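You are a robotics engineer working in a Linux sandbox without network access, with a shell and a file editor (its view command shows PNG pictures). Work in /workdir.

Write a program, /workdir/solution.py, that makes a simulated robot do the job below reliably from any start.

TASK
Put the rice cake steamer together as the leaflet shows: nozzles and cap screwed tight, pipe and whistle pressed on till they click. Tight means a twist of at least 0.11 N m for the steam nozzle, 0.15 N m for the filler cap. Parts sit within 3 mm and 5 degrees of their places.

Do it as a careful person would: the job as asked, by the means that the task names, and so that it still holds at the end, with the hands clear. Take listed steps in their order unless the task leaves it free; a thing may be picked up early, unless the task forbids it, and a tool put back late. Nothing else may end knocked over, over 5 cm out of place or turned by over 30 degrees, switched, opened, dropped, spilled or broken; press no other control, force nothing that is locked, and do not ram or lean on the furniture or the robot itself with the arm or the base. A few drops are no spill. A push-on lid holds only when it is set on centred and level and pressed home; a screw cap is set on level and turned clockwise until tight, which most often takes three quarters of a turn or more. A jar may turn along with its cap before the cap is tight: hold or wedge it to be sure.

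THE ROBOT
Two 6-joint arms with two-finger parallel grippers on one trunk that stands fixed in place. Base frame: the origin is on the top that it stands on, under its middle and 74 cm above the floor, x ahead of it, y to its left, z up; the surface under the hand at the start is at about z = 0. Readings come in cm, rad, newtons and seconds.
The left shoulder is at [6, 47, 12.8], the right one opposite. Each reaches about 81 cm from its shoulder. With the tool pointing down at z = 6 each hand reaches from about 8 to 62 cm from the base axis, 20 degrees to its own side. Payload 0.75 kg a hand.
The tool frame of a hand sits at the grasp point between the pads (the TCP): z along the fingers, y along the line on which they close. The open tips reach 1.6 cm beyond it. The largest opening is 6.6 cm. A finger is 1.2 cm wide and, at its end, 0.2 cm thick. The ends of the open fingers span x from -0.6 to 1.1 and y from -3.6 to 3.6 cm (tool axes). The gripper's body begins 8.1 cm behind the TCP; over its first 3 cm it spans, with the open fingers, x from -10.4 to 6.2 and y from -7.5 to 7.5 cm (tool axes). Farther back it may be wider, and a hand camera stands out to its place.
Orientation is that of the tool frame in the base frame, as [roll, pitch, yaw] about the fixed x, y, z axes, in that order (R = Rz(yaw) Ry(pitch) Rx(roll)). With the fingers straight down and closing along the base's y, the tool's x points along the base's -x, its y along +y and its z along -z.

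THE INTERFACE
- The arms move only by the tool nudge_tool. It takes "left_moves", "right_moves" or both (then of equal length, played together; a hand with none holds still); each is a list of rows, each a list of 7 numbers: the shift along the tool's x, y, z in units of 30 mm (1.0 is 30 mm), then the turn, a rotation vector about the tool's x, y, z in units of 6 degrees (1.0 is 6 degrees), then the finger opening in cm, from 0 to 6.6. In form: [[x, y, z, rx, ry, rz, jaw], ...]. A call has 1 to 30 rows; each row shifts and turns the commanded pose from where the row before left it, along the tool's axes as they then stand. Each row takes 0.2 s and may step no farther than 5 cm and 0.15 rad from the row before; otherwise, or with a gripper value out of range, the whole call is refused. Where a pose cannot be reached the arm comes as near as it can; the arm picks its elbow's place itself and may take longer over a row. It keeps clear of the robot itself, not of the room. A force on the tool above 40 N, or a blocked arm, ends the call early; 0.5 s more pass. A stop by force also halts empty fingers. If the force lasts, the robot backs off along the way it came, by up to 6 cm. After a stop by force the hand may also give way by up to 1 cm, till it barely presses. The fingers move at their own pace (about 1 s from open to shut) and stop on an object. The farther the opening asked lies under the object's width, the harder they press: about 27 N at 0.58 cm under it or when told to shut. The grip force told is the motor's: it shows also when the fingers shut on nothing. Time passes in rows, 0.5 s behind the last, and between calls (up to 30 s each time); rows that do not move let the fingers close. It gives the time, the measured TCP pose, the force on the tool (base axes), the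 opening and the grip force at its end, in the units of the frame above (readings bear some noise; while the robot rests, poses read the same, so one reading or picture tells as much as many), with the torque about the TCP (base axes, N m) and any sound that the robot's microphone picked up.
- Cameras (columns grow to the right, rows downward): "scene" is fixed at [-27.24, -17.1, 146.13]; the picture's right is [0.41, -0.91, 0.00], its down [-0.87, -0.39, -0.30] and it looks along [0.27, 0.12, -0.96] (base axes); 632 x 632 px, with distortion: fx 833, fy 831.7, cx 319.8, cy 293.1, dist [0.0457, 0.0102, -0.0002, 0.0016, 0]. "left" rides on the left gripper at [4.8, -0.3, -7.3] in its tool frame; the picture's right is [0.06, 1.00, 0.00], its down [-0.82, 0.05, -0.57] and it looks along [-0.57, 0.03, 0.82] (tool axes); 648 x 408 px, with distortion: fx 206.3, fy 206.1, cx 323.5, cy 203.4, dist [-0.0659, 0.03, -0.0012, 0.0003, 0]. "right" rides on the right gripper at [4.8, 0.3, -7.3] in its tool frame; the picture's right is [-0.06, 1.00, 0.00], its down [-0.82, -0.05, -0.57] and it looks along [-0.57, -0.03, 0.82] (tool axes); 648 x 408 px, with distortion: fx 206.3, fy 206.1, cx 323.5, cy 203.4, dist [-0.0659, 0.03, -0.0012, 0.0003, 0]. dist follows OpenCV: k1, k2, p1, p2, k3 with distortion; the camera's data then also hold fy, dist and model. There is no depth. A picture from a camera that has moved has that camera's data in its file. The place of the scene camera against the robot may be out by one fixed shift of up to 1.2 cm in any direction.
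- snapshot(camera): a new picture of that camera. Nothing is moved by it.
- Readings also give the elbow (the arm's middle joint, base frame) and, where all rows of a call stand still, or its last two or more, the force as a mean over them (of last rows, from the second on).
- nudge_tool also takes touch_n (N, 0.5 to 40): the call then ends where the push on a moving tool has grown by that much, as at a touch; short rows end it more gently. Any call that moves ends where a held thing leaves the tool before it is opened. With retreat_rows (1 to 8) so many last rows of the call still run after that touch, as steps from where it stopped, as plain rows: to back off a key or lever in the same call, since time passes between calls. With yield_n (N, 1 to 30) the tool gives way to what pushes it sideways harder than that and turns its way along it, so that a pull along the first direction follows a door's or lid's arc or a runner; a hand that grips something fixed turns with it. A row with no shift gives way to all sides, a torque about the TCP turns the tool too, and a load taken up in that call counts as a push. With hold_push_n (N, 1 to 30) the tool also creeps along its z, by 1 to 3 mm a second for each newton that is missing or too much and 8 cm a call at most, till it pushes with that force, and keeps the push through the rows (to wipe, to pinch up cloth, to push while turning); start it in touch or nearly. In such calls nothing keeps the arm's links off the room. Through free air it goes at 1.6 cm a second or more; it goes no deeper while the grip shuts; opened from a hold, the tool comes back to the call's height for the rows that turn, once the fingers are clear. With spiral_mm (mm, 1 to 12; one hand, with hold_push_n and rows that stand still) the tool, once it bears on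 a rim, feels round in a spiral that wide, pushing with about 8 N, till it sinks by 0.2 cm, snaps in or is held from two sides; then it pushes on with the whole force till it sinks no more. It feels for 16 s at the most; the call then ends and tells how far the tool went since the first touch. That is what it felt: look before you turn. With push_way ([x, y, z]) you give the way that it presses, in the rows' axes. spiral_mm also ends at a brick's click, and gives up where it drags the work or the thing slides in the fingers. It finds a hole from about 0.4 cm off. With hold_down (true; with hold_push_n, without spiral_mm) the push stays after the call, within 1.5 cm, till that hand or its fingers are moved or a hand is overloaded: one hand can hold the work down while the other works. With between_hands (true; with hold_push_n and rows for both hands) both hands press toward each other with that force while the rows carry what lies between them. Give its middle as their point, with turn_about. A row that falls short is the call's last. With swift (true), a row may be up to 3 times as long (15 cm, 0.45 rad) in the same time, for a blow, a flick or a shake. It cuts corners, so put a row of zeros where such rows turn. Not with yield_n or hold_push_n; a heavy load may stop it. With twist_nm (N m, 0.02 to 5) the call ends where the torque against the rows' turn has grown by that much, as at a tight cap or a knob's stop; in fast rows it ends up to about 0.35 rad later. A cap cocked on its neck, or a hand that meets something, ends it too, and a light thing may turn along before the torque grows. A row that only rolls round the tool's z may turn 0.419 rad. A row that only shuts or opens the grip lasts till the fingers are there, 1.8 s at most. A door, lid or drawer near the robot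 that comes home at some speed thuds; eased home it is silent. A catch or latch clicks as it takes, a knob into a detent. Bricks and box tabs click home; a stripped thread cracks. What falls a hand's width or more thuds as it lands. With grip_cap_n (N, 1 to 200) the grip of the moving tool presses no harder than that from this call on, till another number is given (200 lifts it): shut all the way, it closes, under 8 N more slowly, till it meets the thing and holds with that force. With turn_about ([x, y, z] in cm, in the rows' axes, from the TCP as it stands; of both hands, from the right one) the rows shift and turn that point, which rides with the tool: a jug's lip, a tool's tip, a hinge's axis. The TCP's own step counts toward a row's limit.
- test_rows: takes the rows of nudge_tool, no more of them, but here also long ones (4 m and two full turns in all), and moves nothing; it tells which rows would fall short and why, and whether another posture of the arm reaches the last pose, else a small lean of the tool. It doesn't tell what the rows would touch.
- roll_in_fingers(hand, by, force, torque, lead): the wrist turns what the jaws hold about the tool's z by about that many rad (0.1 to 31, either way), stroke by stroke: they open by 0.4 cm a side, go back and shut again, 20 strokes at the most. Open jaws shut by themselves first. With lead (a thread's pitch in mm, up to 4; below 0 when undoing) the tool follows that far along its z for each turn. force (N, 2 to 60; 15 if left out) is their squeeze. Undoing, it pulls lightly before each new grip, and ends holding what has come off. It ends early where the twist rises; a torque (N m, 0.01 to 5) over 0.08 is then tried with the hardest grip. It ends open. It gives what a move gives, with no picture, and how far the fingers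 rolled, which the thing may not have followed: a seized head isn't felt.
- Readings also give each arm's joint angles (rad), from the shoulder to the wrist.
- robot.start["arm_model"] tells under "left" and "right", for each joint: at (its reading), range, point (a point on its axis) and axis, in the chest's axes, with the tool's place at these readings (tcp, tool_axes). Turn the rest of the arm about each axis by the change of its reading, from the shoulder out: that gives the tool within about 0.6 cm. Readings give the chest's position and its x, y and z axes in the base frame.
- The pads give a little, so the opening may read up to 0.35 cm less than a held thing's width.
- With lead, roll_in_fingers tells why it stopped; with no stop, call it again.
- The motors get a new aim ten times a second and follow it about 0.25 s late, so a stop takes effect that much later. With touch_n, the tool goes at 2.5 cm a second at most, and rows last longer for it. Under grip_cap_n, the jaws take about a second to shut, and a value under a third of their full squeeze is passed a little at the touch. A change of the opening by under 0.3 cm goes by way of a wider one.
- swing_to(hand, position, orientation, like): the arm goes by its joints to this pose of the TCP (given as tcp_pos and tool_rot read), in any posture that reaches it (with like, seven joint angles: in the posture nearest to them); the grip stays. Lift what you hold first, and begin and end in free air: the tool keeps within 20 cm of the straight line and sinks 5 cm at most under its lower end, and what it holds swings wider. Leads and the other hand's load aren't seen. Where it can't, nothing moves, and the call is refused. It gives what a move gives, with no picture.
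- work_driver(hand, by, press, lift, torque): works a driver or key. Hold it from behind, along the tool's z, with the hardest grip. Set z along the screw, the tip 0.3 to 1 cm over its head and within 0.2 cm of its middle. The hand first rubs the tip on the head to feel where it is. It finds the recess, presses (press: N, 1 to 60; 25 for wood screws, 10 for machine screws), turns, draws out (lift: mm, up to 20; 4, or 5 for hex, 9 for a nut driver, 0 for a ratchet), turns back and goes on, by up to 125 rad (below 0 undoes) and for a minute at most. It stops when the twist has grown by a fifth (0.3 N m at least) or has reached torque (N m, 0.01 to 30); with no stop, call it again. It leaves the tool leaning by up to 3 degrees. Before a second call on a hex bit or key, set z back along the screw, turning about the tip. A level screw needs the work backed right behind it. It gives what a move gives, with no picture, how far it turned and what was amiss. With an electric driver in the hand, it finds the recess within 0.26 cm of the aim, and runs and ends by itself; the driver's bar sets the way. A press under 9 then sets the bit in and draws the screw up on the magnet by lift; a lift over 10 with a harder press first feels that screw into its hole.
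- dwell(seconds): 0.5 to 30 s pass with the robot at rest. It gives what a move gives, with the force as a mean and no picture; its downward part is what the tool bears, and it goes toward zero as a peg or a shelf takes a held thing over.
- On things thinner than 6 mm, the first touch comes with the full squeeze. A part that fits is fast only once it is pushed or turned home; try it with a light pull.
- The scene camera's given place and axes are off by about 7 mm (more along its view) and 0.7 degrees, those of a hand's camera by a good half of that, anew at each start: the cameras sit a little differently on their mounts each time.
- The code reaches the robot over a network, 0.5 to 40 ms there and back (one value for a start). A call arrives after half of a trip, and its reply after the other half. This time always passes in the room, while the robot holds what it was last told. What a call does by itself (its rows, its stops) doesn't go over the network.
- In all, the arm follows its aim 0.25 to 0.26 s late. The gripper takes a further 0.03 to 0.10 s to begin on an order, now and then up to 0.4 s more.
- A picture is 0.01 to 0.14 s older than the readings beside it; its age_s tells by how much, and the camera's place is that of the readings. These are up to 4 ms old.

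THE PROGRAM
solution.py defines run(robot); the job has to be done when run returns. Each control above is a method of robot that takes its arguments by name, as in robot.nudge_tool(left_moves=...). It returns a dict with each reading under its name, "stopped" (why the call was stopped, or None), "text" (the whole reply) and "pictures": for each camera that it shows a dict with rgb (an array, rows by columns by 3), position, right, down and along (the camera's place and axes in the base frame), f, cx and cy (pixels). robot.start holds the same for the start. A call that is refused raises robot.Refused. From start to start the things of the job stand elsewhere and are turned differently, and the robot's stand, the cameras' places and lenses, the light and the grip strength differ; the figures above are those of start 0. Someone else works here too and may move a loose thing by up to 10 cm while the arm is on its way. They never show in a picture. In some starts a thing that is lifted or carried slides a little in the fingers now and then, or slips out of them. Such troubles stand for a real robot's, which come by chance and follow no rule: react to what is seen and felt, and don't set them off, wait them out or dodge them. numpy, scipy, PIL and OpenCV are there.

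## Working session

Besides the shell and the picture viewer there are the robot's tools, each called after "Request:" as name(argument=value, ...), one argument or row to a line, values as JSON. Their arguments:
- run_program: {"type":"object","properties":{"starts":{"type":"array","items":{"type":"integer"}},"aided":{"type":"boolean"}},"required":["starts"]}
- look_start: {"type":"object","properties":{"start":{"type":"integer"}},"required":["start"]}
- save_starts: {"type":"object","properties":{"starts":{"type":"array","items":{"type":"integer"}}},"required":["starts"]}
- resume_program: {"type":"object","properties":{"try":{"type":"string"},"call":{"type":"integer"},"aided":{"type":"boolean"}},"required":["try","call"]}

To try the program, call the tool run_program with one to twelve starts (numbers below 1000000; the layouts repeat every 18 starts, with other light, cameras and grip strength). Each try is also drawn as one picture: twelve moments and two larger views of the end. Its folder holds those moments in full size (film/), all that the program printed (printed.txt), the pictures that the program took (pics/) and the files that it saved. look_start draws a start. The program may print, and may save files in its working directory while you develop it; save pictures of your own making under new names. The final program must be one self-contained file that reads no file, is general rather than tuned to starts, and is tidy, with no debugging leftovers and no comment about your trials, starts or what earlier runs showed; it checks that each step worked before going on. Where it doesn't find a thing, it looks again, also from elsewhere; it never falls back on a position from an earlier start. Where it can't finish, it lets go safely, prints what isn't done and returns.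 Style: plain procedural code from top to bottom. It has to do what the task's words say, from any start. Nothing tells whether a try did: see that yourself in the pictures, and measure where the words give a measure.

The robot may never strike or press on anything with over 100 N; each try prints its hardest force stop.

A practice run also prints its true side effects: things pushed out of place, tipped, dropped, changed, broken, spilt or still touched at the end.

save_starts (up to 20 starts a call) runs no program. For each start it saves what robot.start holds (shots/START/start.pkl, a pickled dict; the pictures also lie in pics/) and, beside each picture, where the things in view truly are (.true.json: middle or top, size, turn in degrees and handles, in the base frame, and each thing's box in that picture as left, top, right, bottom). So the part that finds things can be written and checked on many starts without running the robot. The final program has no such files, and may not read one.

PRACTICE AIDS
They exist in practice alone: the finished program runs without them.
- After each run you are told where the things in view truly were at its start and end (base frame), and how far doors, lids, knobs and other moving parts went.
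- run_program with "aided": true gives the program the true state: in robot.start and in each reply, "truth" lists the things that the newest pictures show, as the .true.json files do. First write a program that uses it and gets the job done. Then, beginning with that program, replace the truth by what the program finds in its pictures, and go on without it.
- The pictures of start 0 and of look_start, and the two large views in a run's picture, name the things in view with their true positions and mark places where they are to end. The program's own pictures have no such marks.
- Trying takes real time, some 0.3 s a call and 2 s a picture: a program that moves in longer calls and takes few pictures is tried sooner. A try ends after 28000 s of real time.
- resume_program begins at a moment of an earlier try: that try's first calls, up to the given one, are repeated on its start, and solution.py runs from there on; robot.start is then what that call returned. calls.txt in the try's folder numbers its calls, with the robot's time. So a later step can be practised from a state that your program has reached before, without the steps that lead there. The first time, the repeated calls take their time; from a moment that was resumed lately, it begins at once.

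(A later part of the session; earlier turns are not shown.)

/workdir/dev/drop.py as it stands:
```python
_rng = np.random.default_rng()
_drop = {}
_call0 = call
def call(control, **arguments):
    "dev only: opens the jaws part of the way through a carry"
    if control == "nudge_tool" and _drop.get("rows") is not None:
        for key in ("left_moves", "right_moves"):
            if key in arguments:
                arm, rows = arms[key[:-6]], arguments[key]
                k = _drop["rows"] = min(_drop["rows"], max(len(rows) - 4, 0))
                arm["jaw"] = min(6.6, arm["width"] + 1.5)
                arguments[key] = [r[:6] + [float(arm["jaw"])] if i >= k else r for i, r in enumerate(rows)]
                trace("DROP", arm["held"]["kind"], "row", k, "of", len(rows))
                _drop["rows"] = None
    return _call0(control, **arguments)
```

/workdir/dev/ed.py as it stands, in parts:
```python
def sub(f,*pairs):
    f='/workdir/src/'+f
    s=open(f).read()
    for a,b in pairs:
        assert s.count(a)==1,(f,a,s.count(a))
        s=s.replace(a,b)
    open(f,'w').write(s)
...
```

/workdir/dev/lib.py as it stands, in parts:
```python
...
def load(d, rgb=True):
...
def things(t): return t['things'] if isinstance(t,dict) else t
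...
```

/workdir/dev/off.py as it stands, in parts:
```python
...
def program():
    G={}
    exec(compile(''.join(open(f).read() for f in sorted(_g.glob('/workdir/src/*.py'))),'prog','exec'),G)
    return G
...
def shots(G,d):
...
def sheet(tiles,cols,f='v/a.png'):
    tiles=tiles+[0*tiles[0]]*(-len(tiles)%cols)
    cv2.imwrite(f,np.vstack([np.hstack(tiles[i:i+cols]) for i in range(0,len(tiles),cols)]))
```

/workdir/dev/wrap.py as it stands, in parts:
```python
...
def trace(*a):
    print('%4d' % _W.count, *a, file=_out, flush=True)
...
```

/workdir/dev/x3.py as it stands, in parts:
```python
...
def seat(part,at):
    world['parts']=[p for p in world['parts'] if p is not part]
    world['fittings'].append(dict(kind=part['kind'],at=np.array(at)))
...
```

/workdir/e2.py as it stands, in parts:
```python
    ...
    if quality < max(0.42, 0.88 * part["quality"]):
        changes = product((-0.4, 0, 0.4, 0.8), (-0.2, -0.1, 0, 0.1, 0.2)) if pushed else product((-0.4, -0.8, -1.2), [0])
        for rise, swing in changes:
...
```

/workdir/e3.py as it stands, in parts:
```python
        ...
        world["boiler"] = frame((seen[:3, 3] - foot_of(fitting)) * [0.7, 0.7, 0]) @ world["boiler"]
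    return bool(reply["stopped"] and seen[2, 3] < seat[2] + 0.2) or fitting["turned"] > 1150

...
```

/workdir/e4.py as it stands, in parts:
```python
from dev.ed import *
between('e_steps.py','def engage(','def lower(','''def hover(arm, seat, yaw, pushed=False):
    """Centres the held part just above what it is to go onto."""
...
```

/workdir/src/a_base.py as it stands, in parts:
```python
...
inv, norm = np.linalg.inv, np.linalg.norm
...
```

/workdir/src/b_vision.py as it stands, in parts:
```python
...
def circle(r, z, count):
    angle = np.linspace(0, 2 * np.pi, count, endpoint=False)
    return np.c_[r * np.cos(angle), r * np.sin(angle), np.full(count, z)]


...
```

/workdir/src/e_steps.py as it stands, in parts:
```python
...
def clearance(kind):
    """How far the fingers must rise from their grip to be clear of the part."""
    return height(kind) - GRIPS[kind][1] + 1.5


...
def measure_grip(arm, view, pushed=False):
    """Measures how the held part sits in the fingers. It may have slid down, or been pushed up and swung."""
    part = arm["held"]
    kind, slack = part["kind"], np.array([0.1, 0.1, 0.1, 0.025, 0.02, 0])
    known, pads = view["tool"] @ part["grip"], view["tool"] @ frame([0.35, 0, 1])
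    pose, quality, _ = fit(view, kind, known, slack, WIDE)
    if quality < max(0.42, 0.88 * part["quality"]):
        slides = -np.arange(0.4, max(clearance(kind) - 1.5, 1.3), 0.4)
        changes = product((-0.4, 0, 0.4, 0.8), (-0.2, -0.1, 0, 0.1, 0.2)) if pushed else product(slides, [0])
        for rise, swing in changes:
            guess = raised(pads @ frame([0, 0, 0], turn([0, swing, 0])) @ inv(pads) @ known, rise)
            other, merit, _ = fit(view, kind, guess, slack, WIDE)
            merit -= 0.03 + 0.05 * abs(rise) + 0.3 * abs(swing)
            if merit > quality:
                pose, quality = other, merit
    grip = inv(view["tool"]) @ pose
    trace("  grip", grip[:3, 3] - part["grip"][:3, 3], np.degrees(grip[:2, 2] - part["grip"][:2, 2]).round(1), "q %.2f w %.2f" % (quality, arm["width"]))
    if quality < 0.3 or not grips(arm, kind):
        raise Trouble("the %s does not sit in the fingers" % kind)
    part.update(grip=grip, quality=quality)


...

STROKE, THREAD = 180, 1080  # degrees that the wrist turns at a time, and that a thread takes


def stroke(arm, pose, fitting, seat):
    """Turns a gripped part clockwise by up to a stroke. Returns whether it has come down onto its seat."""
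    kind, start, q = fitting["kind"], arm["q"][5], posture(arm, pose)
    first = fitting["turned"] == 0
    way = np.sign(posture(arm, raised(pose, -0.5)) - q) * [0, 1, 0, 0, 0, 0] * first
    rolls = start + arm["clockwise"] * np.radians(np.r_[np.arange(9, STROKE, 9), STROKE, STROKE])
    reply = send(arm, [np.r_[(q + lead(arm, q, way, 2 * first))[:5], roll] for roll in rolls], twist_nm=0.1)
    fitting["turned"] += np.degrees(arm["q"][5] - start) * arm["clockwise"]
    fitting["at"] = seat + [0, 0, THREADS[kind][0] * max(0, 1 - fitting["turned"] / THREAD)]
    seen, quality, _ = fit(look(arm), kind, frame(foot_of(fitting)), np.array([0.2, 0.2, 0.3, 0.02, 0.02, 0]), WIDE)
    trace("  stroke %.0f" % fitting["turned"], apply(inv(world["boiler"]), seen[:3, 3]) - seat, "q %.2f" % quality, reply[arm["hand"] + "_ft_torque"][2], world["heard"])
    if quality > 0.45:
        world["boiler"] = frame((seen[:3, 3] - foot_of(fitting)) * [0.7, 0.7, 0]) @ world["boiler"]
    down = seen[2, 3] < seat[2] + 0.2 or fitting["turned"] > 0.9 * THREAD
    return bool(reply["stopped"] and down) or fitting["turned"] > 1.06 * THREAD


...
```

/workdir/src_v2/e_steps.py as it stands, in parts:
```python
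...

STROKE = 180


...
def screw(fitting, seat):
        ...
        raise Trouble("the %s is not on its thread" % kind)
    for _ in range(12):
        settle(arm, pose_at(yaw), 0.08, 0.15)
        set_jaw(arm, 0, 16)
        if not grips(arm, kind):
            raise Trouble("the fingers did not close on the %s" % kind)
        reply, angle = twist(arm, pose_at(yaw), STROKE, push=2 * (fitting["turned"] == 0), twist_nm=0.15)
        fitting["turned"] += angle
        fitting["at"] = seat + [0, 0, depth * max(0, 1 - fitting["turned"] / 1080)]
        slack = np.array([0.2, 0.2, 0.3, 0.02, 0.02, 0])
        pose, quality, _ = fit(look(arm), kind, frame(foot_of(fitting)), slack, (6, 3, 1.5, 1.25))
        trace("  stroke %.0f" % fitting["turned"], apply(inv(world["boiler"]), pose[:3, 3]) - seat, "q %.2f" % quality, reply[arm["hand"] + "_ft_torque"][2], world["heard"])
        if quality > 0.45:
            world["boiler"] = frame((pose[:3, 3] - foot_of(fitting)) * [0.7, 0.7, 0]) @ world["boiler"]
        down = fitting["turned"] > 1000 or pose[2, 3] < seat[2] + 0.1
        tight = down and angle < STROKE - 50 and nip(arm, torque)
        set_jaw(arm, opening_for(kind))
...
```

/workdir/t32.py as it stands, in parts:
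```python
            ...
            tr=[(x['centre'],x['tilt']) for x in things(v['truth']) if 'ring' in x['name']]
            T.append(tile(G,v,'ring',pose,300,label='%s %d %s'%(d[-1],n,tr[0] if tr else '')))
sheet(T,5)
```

Request:
run_program(
  starts=[0,1,2,3,4,5,6,7],
  aided=true,
)

```text
start 0: the program ran to its end; ended at 368 s after 262 calls; force stops 0; side effects: none; picture: runs/034_start0/film.png
truly, at the start (base frame, cm): boiler middle [18.2, -1.2, 5.1], turned -88.0 degrees; bamboo mould middle [25.2, 30.8, 4.3], turned 83.0 degrees; mould lid middle [24.2, 22.9, 2.4], turned 83.0 degrees; bamboo mould middle [17.9, 31.7, 4.3], turned 83.0 degrees; mould lid middle [16.9, 23.8, 2.4], turned 83.0 degrees; bamboo mould middle [10.5, 32.6, 4.3], turned 83.0 degrees; mould lid middle [9.5, 24.7, 2.4], turned 83.0 degrees; bamboo mould middle [3.2, 33.5, 4.3], turned 83.0 degrees; mould lid middle [2.2, 25.6, 2.4], turned 83.0 degrees; sealing ring middle [4.8, -33.0, 1.9], turned 86.0 degrees; steam nozzle middle [27.5, -26.6, 2.1], turned 86.0 degrees; steam nozzle middle [20.2, -26.1, 2.1], turned 86.0 degrees; steam nozzle middle [12.8, -25.6, 2.1], turned 86.0 degrees; steam nozzle middle [5.4, -25.0, 2.1], turned 86.0 degrees; filler cap middle [12.2, -33.5, 1.8], turned 86.0 degrees; whistle pipe middle [27.0, -34.6, 4.1], turned 86.0 degrees
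truly, at the end (base frame, cm): boiler middle [18.2, -1.2, 5.1], turned -88.0 degrees; bamboo mould middle [21.5, 21.1, 2.8], turned 178.0 degrees; mould lid middle [25.7, 22.8, 2.4], turned 81.0 degrees; bamboo mould middle [15.5, 11.3, 11.9], turned 30.0 degrees; mould lid middle [12.4, 27.8, 2.4], turned 123.0 degrees; bamboo mould middle [10.5, 32.6, 4.3], turned 83.0 degrees; mould lid middle [9.5, 24.6, 2.4], turned 84.0 degrees; bamboo mould middle [3.2, 33.5, 4.3], turned 83.0 degrees; mould lid middle [2.2, 25.6, 2.4], turned 83.0 degrees; sealing ring middle [7.2, -28.3, 1.7], turned 64.0 degrees; steam nozzle middle [25.1, -28.4, 2.1], turned 85.0 degrees; steam nozzle middle [20.2, -26.1, 2.1], turned 86.0 degrees; steam nozzle middle [12.8, -25.6, 2.1], turned 86.0 degrees; steam nozzle middle [5.4, -25.0, 2.1], turned 86.0 degrees; filler cap middle [12.0, -33.7, 1.8], turned 82.0 degrees; whistle pipe middle [27.7, -22.8, 1.4], turned -43.0 degrees

start 1: the program ran to its end; ended at 376 s after 265 calls; force stops 0; side effects: none; picture: runs/034_start1/film.png
truly, at the start (base frame, cm): boiler middle [18.5, 2.5, 5.1], turned -94.0 degrees; bamboo mould middle [26.9, 36.5, 4.3], turned 93.0 degrees; mould lid middle [27.3, 28.5, 2.4], turned 93.0 degrees; bamboo mould middle [19.5, 36.1, 4.3], turned 93.0 degrees; mould lid middle [19.9, 28.1, 2.4], turned 93.0 degrees; bamboo mould middle [12.1, 35.6, 4.3], turned 93.0 degrees; mould lid middle [12.6, 27.7, 2.4], turned 93.0 degrees; bamboo mould middle [5.6, 33.2, 4.3], turned 76.0 degrees; mould lid middle [5.2, 27.2, 2.4], turned 93.0 degrees; sealing ring middle [6.0, -29.6, 1.9], turned 94.0 degrees; steam nozzle middle [27.6, -20.1, 2.1], turned 94.0 degrees; steam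 nozzle middle [20.2, -20.6, 2.1], turned 94.0 degrees; steam nozzle middle [12.8, -21.1, 2.1], turned 94.0 degrees; steam nozzle middle [5.4, -21.6, 2.1], turned 94.0 degrees; filler cap middle [13.4, -29.1, 1.8], turned 94.0 degrees; whistle pipe middle [28.1, -28.1, 4.1], turned 94.0 degrees
truly, at the end (base frame, cm): boiler middle [18.5, 2.5, 5.1], turned -94.0 degrees; bamboo mould middle [24.6, 19.5, 3.5], turned 71.0 degrees; mould lid middle [20.1, 20.0, 1.6], turned 104.0 degrees; bamboo mould middle [19.3, 36.5, 4.3], turned 94.0 degrees; mould lid middle [17.0, 10.1, 10.0], turned 77.0 degrees; bamboo mould middle [12.1, 35.7, 4.3], turned 93.0 degrees; mould lid middle [12.6, 27.7, 2.4], turned 93.0 degrees; bamboo mould middle [5.6, 33.2, 4.3], turned 76.0 degrees; mould lid middle [5.2, 27.2, 2.4], turned 93.0 degrees; sealing ring middle [9.3, -20.2, 1.7], turned 119.0 degrees; steam nozzle middle [20.3, 0.1, 9.7], turned 106.0 degrees; steam nozzle middle [20.5, -20.1, 2.1], turned 98.0 degrees; steam nozzle middle [12.7, -20.5, 2.1], turned 95.0 degrees; steam nozzle middle [5.3, -21.1, 2.1], turned 95.0 degrees; filler cap middle [17.4, -16.7, 2.6], turned -151.0 degrees; whistle pipe middle [28.1, -27.3, 4.1], turned 95.0 degrees

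start 2: the program ran to its end; ended at 357 s after 256 calls; force stops 0; side effects: none; picture: runs/034_start2/film.png
truly, at the start (base frame, cm): boiler middle [17.7, 2.1, 5.1], turned -90.0 degrees; bamboo mould middle [27.6, 33.4, 4.3], turned 85.0 degrees; mould lid middle [26.9, 25.4, 2.4], turned 85.0 degrees; bamboo mould middle [20.3, 34.1, 4.3], turned 85.0 degrees; mould lid middle [19.5, 26.1, 2.4], turned 85.0 degrees; bamboo mould middle [12.9, 34.8, 4.3], turned 85.0 degrees; mould lid middle [12.2, 26.8, 2.4], turned 85.0 degrees; bamboo mould middle [6.8, 33.2, 4.3], turned 78.0 degrees; mould lid middle [4.8, 27.5, 2.4], turned 85.0 degrees; sealing ring middle [3.7, -28.5, 1.9], turned 90.0 degrees; steam nozzle middle [25.9, -20.5, 2.1], turned 90.0 degrees; steam nozzle middle [18.5, -20.5, 2.1], turned 90.0 degrees; steam nozzle middle [11.1, -20.5, 2.1], turned 90.0 degrees; steam nozzle middle [3.7, -20.5, 2.1], turned 90.0 degrees; filler cap middle [11.1, -28.5, 1.8], turned 90.0 degrees; whistle pipe middle [25.9, -28.5, 4.1], turned 90.0 degrees
truly, at the end (base frame, cm): boiler middle [17.7, 2.1, 5.1], turned -90.0 degrees; bamboo mould middle [7.3, 19.8, 2.0], turned 101.0 degrees; mould lid middle [18.5, 3.1, 10.0], turned 46.0 degrees; bamboo mould middle [13.2, 23.4, 2.8], turned 64.0 degrees; mould lid middle [20.6, 27.2, 2.4], turned 82.0 degrees; bamboo mould middle [12.9, 34.8, 4.3], turned 85.0 degrees; mould lid middle [9.7, 28.5, 2.4], turned 75.0 degrees; bamboo mould middle [6.8, 33.2, 4.3], turned 78.0 degrees; mould lid middle [4.8, 27.5, 2.4], turned 85.0 degrees; sealing ring middle [4.1, -28.5, 1.9], turned 81.0 degrees; steam nozzle middle [23.2, -14.4, 1.3], turned 85.0 degrees; steam nozzle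 middle [19.0, -21.3, 2.1], turned 87.0 degrees; steam nozzle middle [11.7, -20.9, 2.1], turned 87.0 degrees; steam nozzle middle [4.3, -20.4, 2.1], turned 87.0 degrees; filler cap middle [14.9, -13.8, 1.0], turned 32.0 degrees; whistle pipe middle [25.9, -29.7, 4.1], turned 87.0 degrees

start 3: the program ran to its end; ended at 338 s after 242 calls; force stops 0; side effects: none; picture: runs/034_start3/film.png
truly, at the start (base frame, cm): boiler middle [16.7, 2.5, 5.1], turned -84.0 degrees; bamboo mould middle [26.2, 34.8, 4.3], turned 89.0 degrees; mould lid middle [26.1, 26.8, 2.4], turned 89.0 degrees; bamboo mould middle [18.8, 34.9, 4.3], turned 89.0 degrees; mould lid middle [18.7, 26.9, 2.4], turned 89.0 degrees; bamboo mould middle [11.4, 35.0, 4.3], turned 89.0 degrees; mould lid middle [11.3, 27.0, 2.4], turned 89.0 degrees; bamboo mould middle [4.8, 33.0, 4.3], turned 73.0 degrees; mould lid middle [3.9, 27.2, 2.4], turned 89.0 degrees; sealing ring middle [3.7, -28.5, 1.9], turned 90.0 degrees; steam nozzle middle [25.9, -20.5, 2.1], turned 90.0 degrees; steam nozzle middle [18.5, -20.5, 2.1], turned 90.0 degrees; steam nozzle middle [11.1, -20.5, 2.1], turned 90.0 degrees; steam nozzle middle [3.7, -20.5, 2.1], turned 90.0 degrees; filler cap middle [11.1, -28.5, 1.8], turned 90.0 degrees; whistle pipe middle [25.9, -28.5, 4.1], turned 90.0 degrees
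truly, at the end (base frame, cm): boiler middle [16.7, 2.5, 5.1], turned -84.0 degrees; bamboo mould middle [25.8, 32.6, 4.3], turned 83.0 degrees; mould lid middle [32.1, 17.4, 1.6], turned -171.0 degrees; bamboo mould middle [13.5, 21.5, 4.0], turned -44.0 degrees; mould lid middle [17.8, 27.2, 2.4], turned 125.0 degrees; bamboo mould middle [11.4, 35.0, 4.3], turned 89.0 degrees; mould lid middle [11.3, 27.0, 2.4], turned 89.0 degrees; bamboo mould middle [4.8, 33.0, 4.3], turned 73.0 degrees; mould lid middle [3.9, 27.2, 2.4], turned 89.0 degrees; sealing ring middle [3.6, -28.9, 1.9], turned 84.0 degrees; steam nozzle middle [17.0, 0.5, 9.7], turned 106.0 degrees; steam nozzle middle [19.0, -21.9, 2.1], turned 86.0 degrees; steam nozzle middle [11.6, -21.4, 2.1], turned 86.0 degrees; steam nozzle middle [4.2, -20.8, 2.1], turned 86.0 degrees; filler cap middle [11.0, -29.4, 1.8], turned 86.0 degrees; whistle pipe middle [25.8, -30.4, 4.1], turned 86.0 degrees

start 4: the program ran to its end; ended at 408 s after 294 calls; force stops 0; side effects: none; picture: runs/034_start4/film.png
truly, at the start (base frame, cm): boiler middle [15.0, 3.3, 5.1], turned -85.0 degrees; bamboo mould middle [28.7, 35.9, 4.3], turned 91.0 degrees; mould lid middle [28.8, 27.9, 2.4], turned 91.0 degrees; bamboo mould middle [21.3, 35.9, 4.3], turned 91.0 degrees; mould lid middle [21.4, 27.9, 2.4], turned 91.0 degrees; bamboo mould middle [13.9, 35.8, 4.3], turned 91.0 degrees; mould lid middle [14.0, 27.8, 2.4], turned 91.0 degrees; bamboo mould middle [8.3, 33.6, 4.3], turned 87.0 degrees; mould lid middle [6.6, 27.7, 2.4], turned 91.0 degrees; sealing ring middle [6.6, -30.6, 1.9], turned 98.0 degrees; steam nozzle middle [27.5, -19.6, 2.1], turned 98.0 degrees; steam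 nozzle middle [20.2, -20.6, 2.1], turned 98.0 degrees; steam nozzle middle [12.8, -21.7, 2.1], turned 98.0 degrees; steam nozzle middle [5.5, -22.7, 2.1], turned 98.0 degrees; filler cap middle [14.0, -29.6, 1.8], turned 98.0 degrees; whistle pipe middle [28.6, -27.5, 4.1], turned 98.0 degrees
truly, at the end (base frame, cm): boiler middle [15.0, 3.3, 5.1], turned -85.0 degrees; bamboo mould middle [27.9, 34.7, 4.3], turned 85.0 degrees; mould lid middle [28.7, 28.2, 2.4], turned 90.0 degrees; bamboo mould middle [21.1, 36.2, 4.3], turned 91.0 degrees; mould lid middle [15.7, 6.9, 10.0], turned 98.0 degrees; bamboo mould middle [13.9, 35.8, 4.3], turned 91.0 degrees; mould lid middle [14.0, 27.8, 2.4], turned 91.0 degrees; bamboo mould middle [8.3, 33.6, 4.3], turned 87.0 degrees; mould lid middle [6.6, 27.7, 2.4], turned 91.0 degrees; sealing ring middle [7.3, -28.4, 1.6], turned 90.0 degrees; steam nozzle middle [21.9, -9.4, 9.7], turned 105.0 degrees; steam nozzle middle [18.8, -16.1, 1.9], turned 104.0 degrees; steam nozzle middle [12.9, -21.9, 2.1], turned 98.0 degrees; steam nozzle middle [5.6, -22.9, 2.1], turned 98.0 degrees; filler cap middle [14.6, -25.3, 1.8], turned 94.0 degrees; whistle pipe middle [26.4, -20.1, 4.1], turned 69.0 degrees

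start 5: the program ran to its end; ended at 343 s after 245 calls; force stops 0; side effects: none; picture: runs/034_start5/film.png
truly, at the start (base frame, cm): boiler middle [16.5, 2.5, 5.1], turned -82.0 degrees; bamboo mould middle [28.8, 34.4, 4.3], turned 92.0 degrees; mould lid middle [29.0, 26.4, 2.4], turned 92.0 degrees; bamboo mould middle [21.4, 34.2, 4.3], turned 92.0 degrees; mould lid middle [21.6, 26.2, 2.4], turned 92.0 degrees; bamboo mould middle [14.0, 33.9, 4.3], turned 92.0 degrees; mould lid middle [14.2, 25.9, 2.4], turned 92.0 degrees; bamboo mould middle [6.6, 33.7, 4.3], turned 92.0 degrees; mould lid middle [6.8, 25.7, 2.4], turned 92.0 degrees; sealing ring middle [3.7, -28.5, 1.9], turned 90.0 degrees; steam nozzle middle [25.9, -20.5, 2.1], turned 90.0 degrees; steam nozzle middle [18.5, -20.5, 2.1], turned 90.0 degrees; steam nozzle middle [11.1, -20.5, 2.1], turned 90.0 degrees; steam nozzle middle [3.7, -20.5, 2.1], turned 90.0 degrees; filler cap middle [11.1, -28.5, 1.8], turned 90.0 degrees; whistle pipe middle [25.9, -28.5, 4.1], turned 90.0 degrees
truly, at the end (base frame, cm): boiler middle [16.5, 2.5, 5.1], turned -82.0 degrees; bamboo mould middle [28.6, 34.9, 4.3], turned 89.0 degrees; mould lid middle [26.2, 20.0, 1.6], turned 76.0 degrees; bamboo mould middle [18.3, 26.2, 2.9], turned 173.0 degrees; mould lid middle [22.6, 26.1, 2.4], turned 84.0 degrees; bamboo mould middle [14.0, 33.9, 4.3], turned 92.0 degrees; mould lid middle [13.5, 26.5, 2.4], turned 99.0 degrees; bamboo mould middle [6.6, 33.7, 4.3], turned 92.0 degrees; mould lid middle [6.8, 25.7, 2.4], turned 92.0 degrees; sealing ring middle [8.1, -16.0, 0.7], turned 27.0 degrees; steam nozzle middle [23.6, -15.2, 1.3], turned 97.0 degrees; steam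 nozzle middle [18.5, -21.5, 2.1], turned 89.0 degrees; steam nozzle middle [11.1, -21.3, 2.1], turned 89.0 degrees; steam nozzle middle [3.7, -21.1, 2.1], turned 88.0 degrees; filler cap middle [10.9, -29.3, 1.8], turned 89.0 degrees; whistle pipe middle [25.7, -29.6, 4.1], turned 89.0 degrees

start 6: the program ran to its end; ended at 399 s after 291 calls; force stops 0; side effects: none; picture: runs/034_start6/film.png
truly, at the start (base frame, cm): boiler middle [16.2, -1.8, 5.1], turned -84.0 degrees; bamboo mould middle [27.7, 29.8, 4.3], turned 81.0 degrees; mould lid middle [26.4, 21.9, 2.4], turned 81.0 degrees; bamboo mould middle [20.4, 31.0, 4.3], turned 81.0 degrees; mould lid middle [19.1, 23.1, 2.4], turned 81.0 degrees; bamboo mould middle [13.1, 32.2, 4.3], turned 81.0 degrees; mould lid middle [11.8, 24.3, 2.4], turned 81.0 degrees; bamboo mould middle [5.8, 33.4, 4.3], turned 81.0 degrees; mould lid middle [4.5, 25.5, 2.4], turned 81.0 degrees; sealing ring middle [3.7, -33.5, 1.9], turned 90.0 degrees; steam nozzle middle [25.9, -25.5, 2.1], turned 90.0 degrees; steam nozzle middle [18.5, -25.5, 2.1], turned 90.0 degrees; steam nozzle middle [11.1, -25.5, 2.1], turned 90.0 degrees; steam nozzle middle [3.7, -25.5, 2.1], turned 90.0 degrees; filler cap middle [11.1, -33.5, 1.8], turned 90.0 degrees; whistle pipe middle [25.9, -33.5, 4.1], turned 90.0 degrees
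truly, at the end (base frame, cm): boiler middle [16.2, -1.8, 5.1], turned -84.0 degrees; bamboo mould middle [27.7, 29.8, 4.3], turned 78.0 degrees; mould lid middle [20.0, 4.6, 11.8], turned 58.0 degrees; bamboo mould middle [12.0, 17.1, 2.1], turned 86.0 degrees; mould lid middle [16.4, 10.6, 10.0], turned 81.0 degrees; bamboo mould middle [13.1, 32.2, 4.3], turned 81.0 degrees; mould lid middle [11.8, 24.3, 2.4], turned 81.0 degrees; bamboo mould middle [5.8, 33.4, 4.3], turned 81.0 degrees; mould lid middle [4.5, 25.5, 2.4], turned 81.0 degrees; sealing ring middle [9.5, -19.6, 0.3], turned -14.0 degrees; steam nozzle middle [16.8, -4.0, 9.7], turned 115.0 degrees; steam nozzle middle [14.2, -7.3, 10.3], turned 118.0 degrees; steam nozzle middle [11.1, -25.5, 2.1], turned 90.0 degrees; steam nozzle middle [3.7, -25.5, 2.1], turned 90.0 degrees; filler cap middle [11.0, -33.6, 1.8], turned 94.0 degrees; whistle pipe middle [24.5, -22.4, 1.4], turned 14.0 degrees

start 7: the program ran to its end; ended at 400 s after 284 calls; force stops 0; side effects: none; picture: runs/034_start7/film.png
truly, at the start (base frame, cm): boiler middle [14.7, 3.6, 5.1], turned -87.0 degrees; bamboo mould middle [28.2, 34.3, 4.3], turned 89.0 degrees; mould lid middle [28.1, 26.3, 2.4], turned 89.0 degrees; bamboo mould middle [20.8, 34.4, 4.3], turned 89.0 degrees; mould lid middle [20.7, 26.4, 2.4], turned 89.0 degrees; bamboo mould middle [13.4, 34.6, 4.3], turned 89.0 degrees; mould lid middle [13.3, 26.6, 2.4], turned 89.0 degrees; bamboo mould middle [6.5, 34.0, 4.3], turned 81.0 degrees; mould lid middle [5.9, 26.7, 2.4], turned 89.0 degrees; sealing ring middle [6.2, -28.5, 1.9], turned 93.0 degrees; steam nozzle middle [27.9, -19.2, 2.1], turned 93.0 degrees; steam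 nozzle middle [20.5, -19.6, 2.1], turned 93.0 degrees; steam nozzle middle [13.2, -20.1, 2.1], turned 93.0 degrees; steam nozzle middle [5.8, -20.5, 2.1], turned 93.0 degrees; filler cap middle [13.6, -28.0, 1.8], turned 93.0 degrees; whistle pipe middle [28.4, -27.2, 4.1], turned 93.0 degrees
truly, at the end (base frame, cm): boiler middle [14.7, 3.6, 5.1], turned -87.0 degrees; bamboo mould middle [24.7, 15.6, 2.1], turned 8.0 degrees; mould lid middle [21.7, 5.2, 9.9], turned 14.0 degrees; bamboo mould middle [20.8, 34.6, 4.3], turned 91.0 degrees; mould lid middle [16.1, 9.2, 9.9], turned -135.0 degrees; bamboo mould middle [13.4, 34.6, 4.3], turned 89.0 degrees; mould lid middle [13.3, 26.6, 2.4], turned 89.0 degrees; bamboo mould middle [6.5, 34.0, 4.3], turned 81.0 degrees; mould lid middle [5.9, 26.7, 2.4], turned 89.0 degrees; sealing ring middle [6.2, -28.8, 1.9], turned 91.0 degrees; steam nozzle middle [27.9, -19.5, 2.1], turned 94.0 degrees; steam nozzle middle [13.3, 1.9, 10.2], turned 117.0 degrees; steam nozzle middle [13.2, -20.3, 2.1], turned 94.0 degrees; steam nozzle middle [5.9, -20.8, 2.1], turned 94.0 degrees; filler cap middle [10.9, -29.1, 1.8], turned 94.0 degrees; whistle pipe middle [27.1, -22.5, 4.1], turned 65.0 degrees
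```

```bash
cd /workdir && cat dev/ed.py && python3 - <<'EOF'
from dev.ed import *
s=open('/workdir/src/e_steps.py').read()
if 'THREAD = 180' not in s:
  sub('e_steps.py',('return bool(reply["stopped"] and seen[2, 3] < seat[2] + 0.2) or fitting["turned"] > 1150',
 'down = seen[2, 3] < seat[2] + 0.2 or fitting["turned"] > 0.9 * THREAD\n    return bool(reply["stopped"] and down) or fitting["turned"] > 1.06 * THREAD'),
 ('STROKE = 180\n','STROKE, THREAD = 180, 1080  # degrees that the wrist turns at a time, and that a thread takes\n'),
 ('max(0, 1 - fitting["turned"] / 1080)','max(0, 1 - fitting["turned"] / THREAD)'),
 ('changes = product((-0.4, 0, 0.4, 0.8), (-0.2, -0.1, 0, 0.1, 0.2)) if pushed else product((-0.4, -0.8, -1.2), [0])',
  'slides = -np.arange(0.4, max(clearance(kind) - 1.5, 1.3), 0.4)\n        changes = product((-0.4, 0, 0.4, 0.8), (-0.2, -0.1, 0, 0.1, 0.2)) if pushed else product(slides, [0])'))
EOF
grep -n "THREAD\b" src/e_steps.py; cat > t61.py <<'EOF'
from dev.lib import *
for d in sorted(glob.glob('/workdir/runs/%s_start*'%sys.argv[1])):
    log,_=load(d,False);last={}
    e=[e for e in log if e['call']=='snapshot'][-1]
    print(os.path.basename(d),[l.split('DROP')[1].split()[0][:3]+l.split('row')[1].split()[0] for l in open(d+'/trace.txt') if 'DROP' in l])
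    print('   ',[(t['name'].split()[-1],t['centre'],t['tilt']) for t in things(e['r']['truth']) if t.get('tilt',0)>3])
EOF
python3 t61.py 034; python3 - <<'EOF'
import cv2,glob,numpy as np
ims=[]
for d in sorted(glob.glob('/workdir/runs/034_start*')):
    f=sorted(glob.glob(d+'/pics/*_scene.png'),key=lambda f:int(f.split('/')[-1].split('_')[0]))[-1]
    im=cv2.imread(f);M=cv2.getRotationMatrix2D((340,290),22,1.3);M[:,2]+=[-10,-130]
    im=cv2.warpAffine(im,M,(680,300),flags=cv2.INTER_CUBIC);cv2.putText(im,d[-6:],(3,14),0,.5,(255,0,255),1);ims.append(im)
cv2.imwrite('/workdir/v/a.png',np.vstack([np.hstack(ims[i:i+2]) for i in range(0,8,2)]))
EOF
```

```text
def sub(f,*pairs):
    f='/workdir/src/'+f
    s=open(f).read()
    for a,b in pairs:
        assert s.count(a)==1,(f,a,s.count(a))
        s=s.replace(a,b)
    open(f,'w').write(s)
def between(f,start,end,new):
    f='/workdir/src/'+f
    s=open(f).read()
    assert s.count(start)==1,(start,s.count(start))
    i=s.index(start);j=s.index(end,i+len(start)) if end else len(s)
    open(f,'w').write(s[:i]+new+s[j:])
444:STROKE, THREAD = 180, 1080  # degrees that the wrist turns at a time, and that a thread takes
455:    fitting["at"] = seat + [0, 0, THREADS[kind][0] * max(0, 1 - fitting["turned"] / THREAD)]
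460:    down = seen[2, 3] < seat[2] + 0.2 or fitting["turned"] > 0.9 * THREAD
461:    return bool(reply["stopped"] and down) or fitting["turned"] > 1.06 * THREAD
034_start0 ['rin6', 'cap2', 'pip11', 'whi6', 'mou13', 'mou12']
    [('mould', [21.5, 21.1, 2.8], 89), ('ring', [7.2, -28.3, 1.7], 20), ('pipe', [27.7, -22.8, 1.4], 90)]
034_start1 ['noz13', 'rin8', 'cap9', 'mou12', 'lid7', 'mou1', 'lid10']
    [('ring', [9.3, -20.2, 1.7], 21), ('cap', [17.4, -16.7, 2.6], 90)]
034_start2 ['noz7', 'rin1', 'cap9', 'mou8', 'lid13', 'mou10']
    [('mould', [7.3, 19.8, 2.0], 90), ('mould', [13.2, 23.4, 2.8], 89)]
034_start3 ['noz13', 'rin1', 'mou5', 'lid10', 'mou12']
    [('mould', [13.5, 21.5, 4.0], 159)]
034_start4 ['noz9', 'rin3', 'cap5', 'noz5', 'pip4', 'whi1', 'mou4', 'lid1', 'mou4', 'lid12']
    [('ring', [7.3, -28.4, 1.6], 16), ('nozzle', [18.8, -16.1, 1.9], 19)]
034_start5 ['noz5', 'rin9', 'mou1', 'lid5', 'mou11']
    [('mould', [18.3, 26.2, 2.9], 90), ('ring', [8.1, -16.0, 0.7], 15)]
034_start6 ['noz13', 'rin13', 'cap3', 'noz12', 'pip7', 'whi6', 'mou1', 'lid11', 'mou8', 'lid8']
    [('mould', [12.0, 17.1, 2.1], 90), ('ring', [9.5, -19.6, 0.3], 180), ('nozzle', [14.2, -7.3, 10.3], 21), ('pipe', [24.5, -22.4, 1.4], 90)]
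034_start7 ['noz1', 'rin2', 'noz13', 'pip4', 'whi4', 'mou8', 'lid11', 'mou2', 'lid13']
    [('mould', [24.7, 15.6, 2.1], 90), ('lid', [21.7, 5.2, 9.9], 127), ('lid', [16.1, 9.2, 9.9], 127), ('nozzle', [13.3, 1.9, 10.2], 16)]
```

View /workdir/v/a.png

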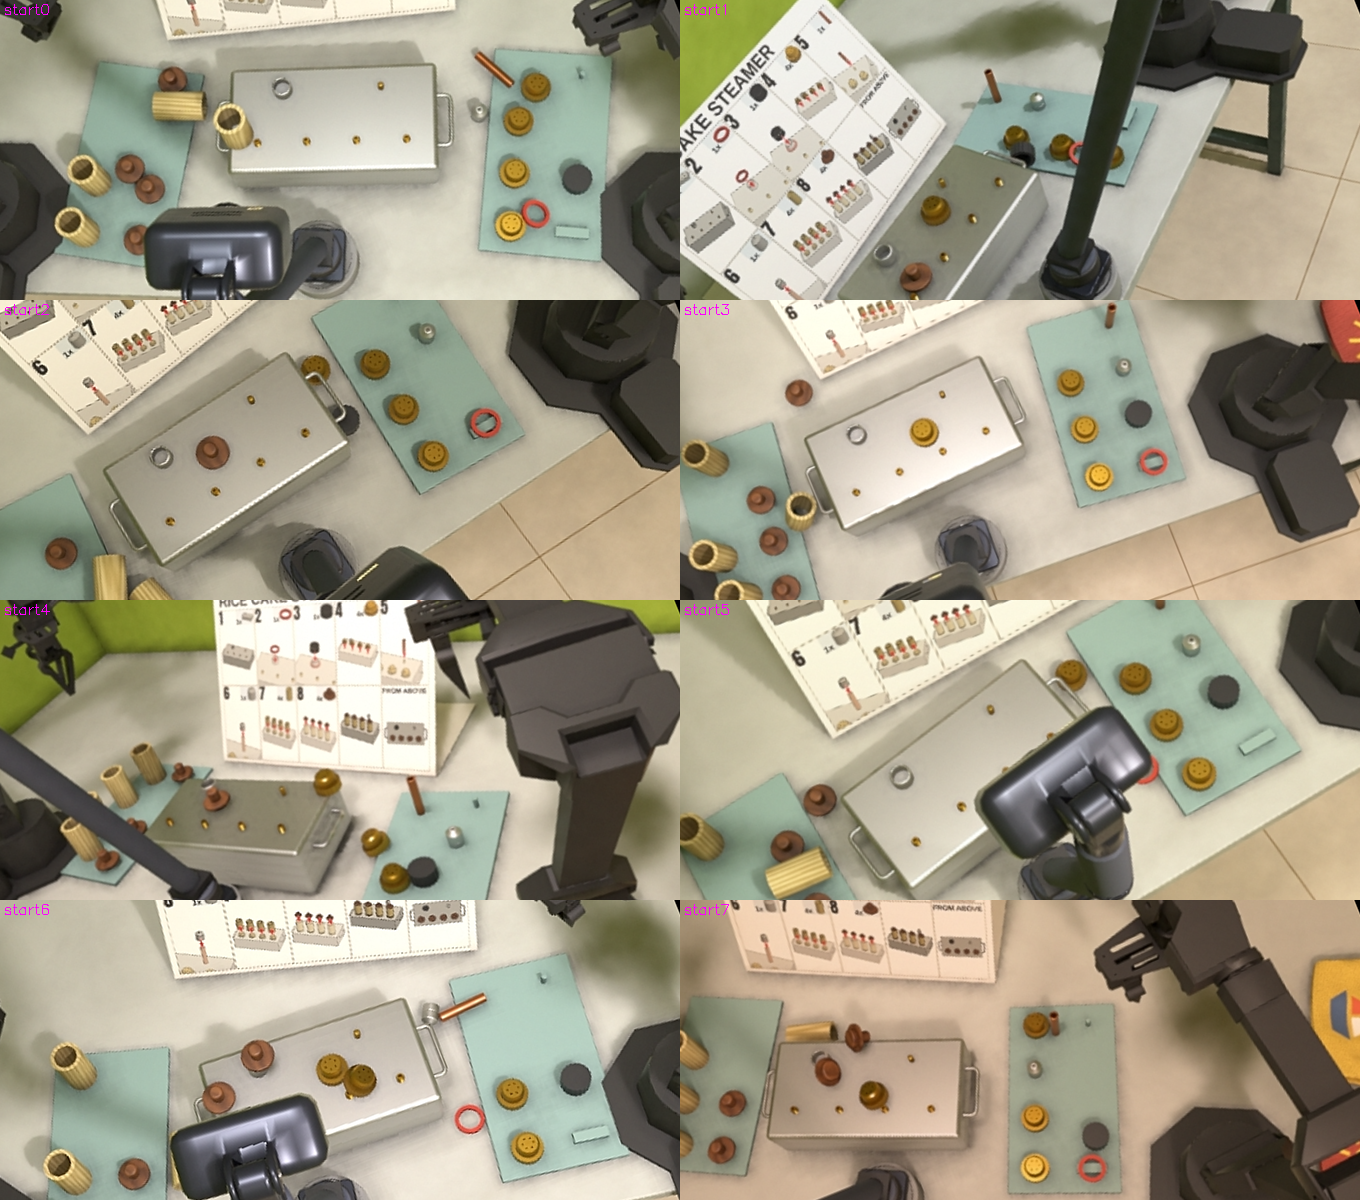

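```bash
cd /workdir
cat > t62.py <<'EOF'
# closest pictures of tilted things
from dev.off import *
G=program();tiles=[]
for d in sys.argv[1:]:
    S=list(shots(G,d));log,_=load(d,False)
    nb=[int(l.split()[0]) for l in open('runs/%s/trace.txt'%d) if 'mark b' in l][0]
    last=things([e for e in log if e['call']=='snapshot'][-1]['r']['truth'])
    for t in last:
        if t.get('tilt',0)>60 and 'ring' not in t['name']:
            c=np.array(t['centre']);cand=[]
            for n,arm,v in S:
                if n<=nb: continue
                uv=G['pixels'](v,c);dist=np.linalg.norm(c-v['eye'][:3,3])
                if 40<uv[0]<600 and 40<uv[1]<370 and v['free'][int(uv[1]),int(uv[0])] and any(np.linalg.norm(np.array(u['centre'])-c)<.5 for u in things(v['truth'])): cand.append((dist,n,uv,v))
            for dist,n,uv,v in sorted(cand,key=lambda x:x[0])[:2]:
                h=206*5/dist;k=130/h
                M=np.array([[-k,0,130+k*uv[0]],[0,-k,130+k*uv[1]]])
                im=cv2.warpAffine(np.ascontiguousarray(v['rgb'][:,:,::-1]),M,(260,260),flags=cv2.INTER_CUBIC)
                cv2.putText(im,'%s %d %s'%(d[-2:],n,t['name'][-5:]),(3,14),0,.5,(255,0,255),1);tiles.append(im)
sheet(tiles,6)
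EOF
python3 t62.py 034_start{0,1,2,3,5,6,7}
```

```text
(no output)
```

View /workdir/v/a.png

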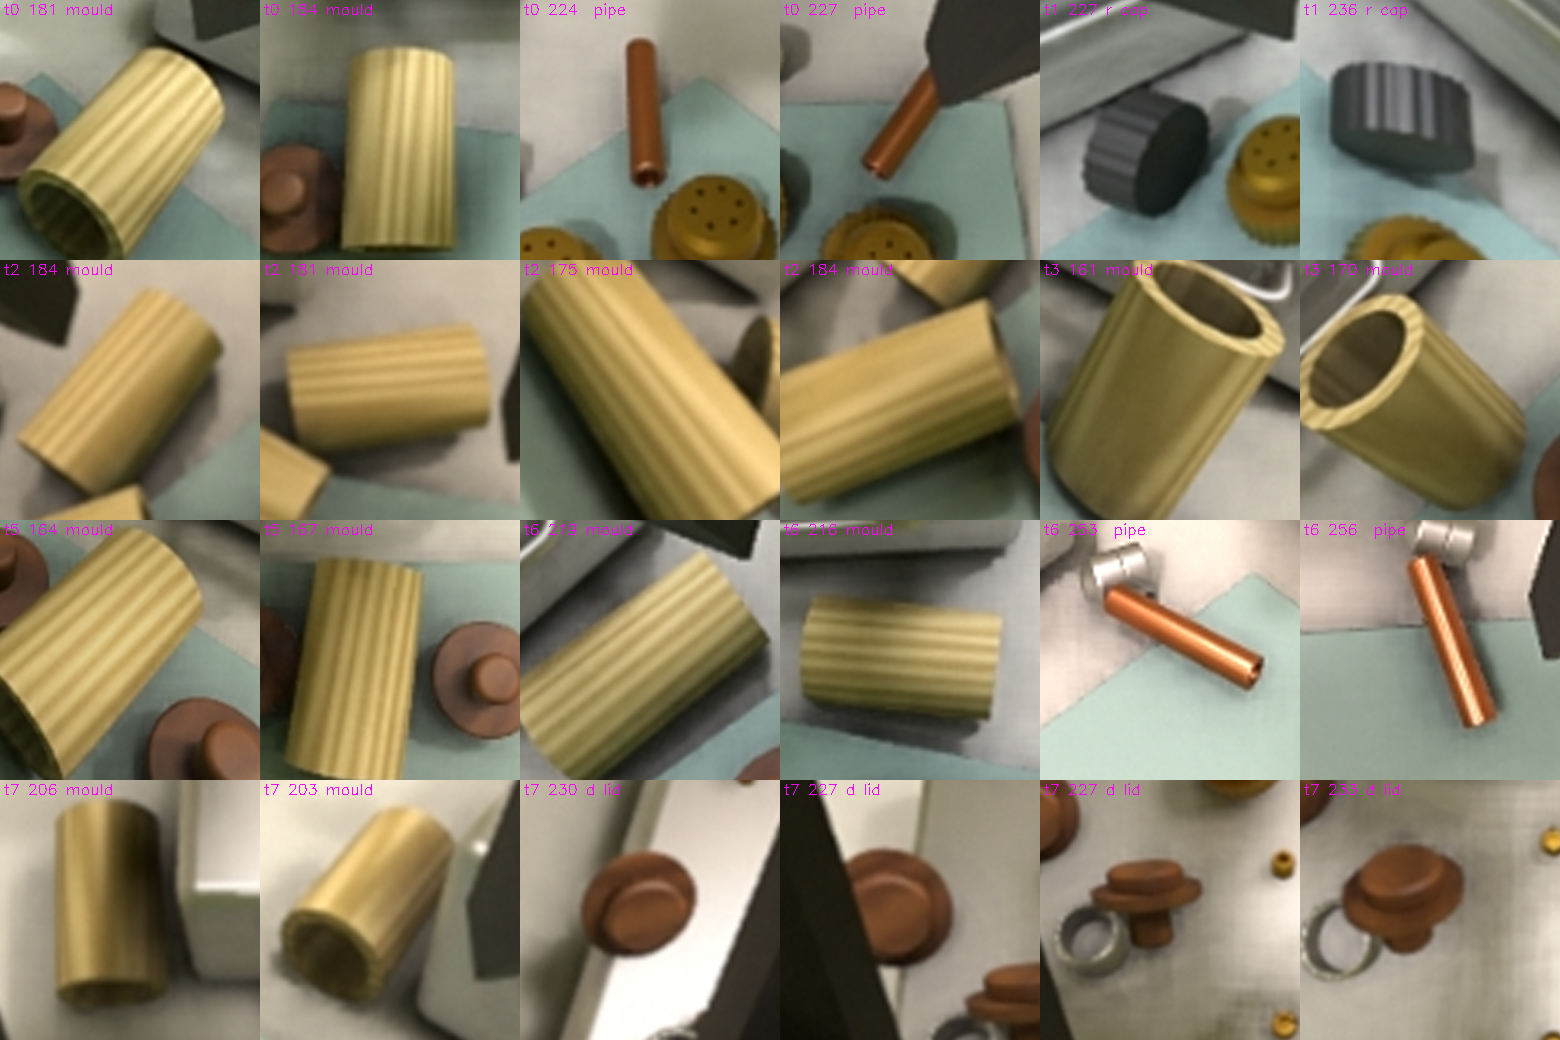

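```bash
cd /workdir && cp -r src src_v3 && cat > t63.py <<'EOF'
from dev.off import *
G=program();tiles=[]
BX,BY,HX,HY,HZ=7.5,13.5,3.6,16.0,6.3
for d,ns in (('034_start2',(178,184,187,193)),('034_start2',(225,231,234,240))):
  for n,arm,v in shots(G,d):
    if 172<n<200 and d and ns[0]==178 or 220<n<245 and ns[0]==225:
        B=G['world']['boiler'];s=1 if ns[0]==178 else -1
        c=G['apply'](B,[0,s*14,5]);uv=G['pixels'](v,c);dist=np.linalg.norm(c-v['eye'][:3,3])
        if not(90<uv[0]<560 and 60<uv[1]<340 and dist<32): continue
        h=206*11/dist;k=200/h;M=np.array([[-k,0,200+k*uv[0]],[0,-k,200+k*uv[1]]])
        im=cv2.warpAffine(np.ascontiguousarray(v['rgb'][:,:,::-1]),M,(400,400),flags=cv2.INTER_CUBIC)
        def poly(P,col):
            P=np.vstack([np.linspace(a,b,12) for a,b in zip(P,P[1:])])
            for p in G['pixels'](v,G['apply'](B,P*[1,s,1]))@M[:,:2].T+M[:,2]: cv2.circle(im,(int(p[0]),int(p[1])),1,col,-1)
        for z in (0,8.42): poly([[-BX,6,z],[-BX,BY,z],[BX,BY,z],[BX,6,z]],(0,255,0))
        poly([[-HX,BY,HZ],[-HX,HY,HZ],[HX,HY,HZ],[HX,BY,HZ]],(0,0,255))
        cv2.putText(im,str(n),(3,14),0,.5,(255,0,255),1);tiles.append(im)
sheet(tiles[:8],4)
print(G['arms']['left']['range'])
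EOF
python3 t63.py
```

```text
[[-3.05  3.05]
 [-1.82  1.22]
 [ 0.03  3.11]
 [-3.05  3.05]
 [-1.83  2.2 ]
 [-3.05  3.05]]
```

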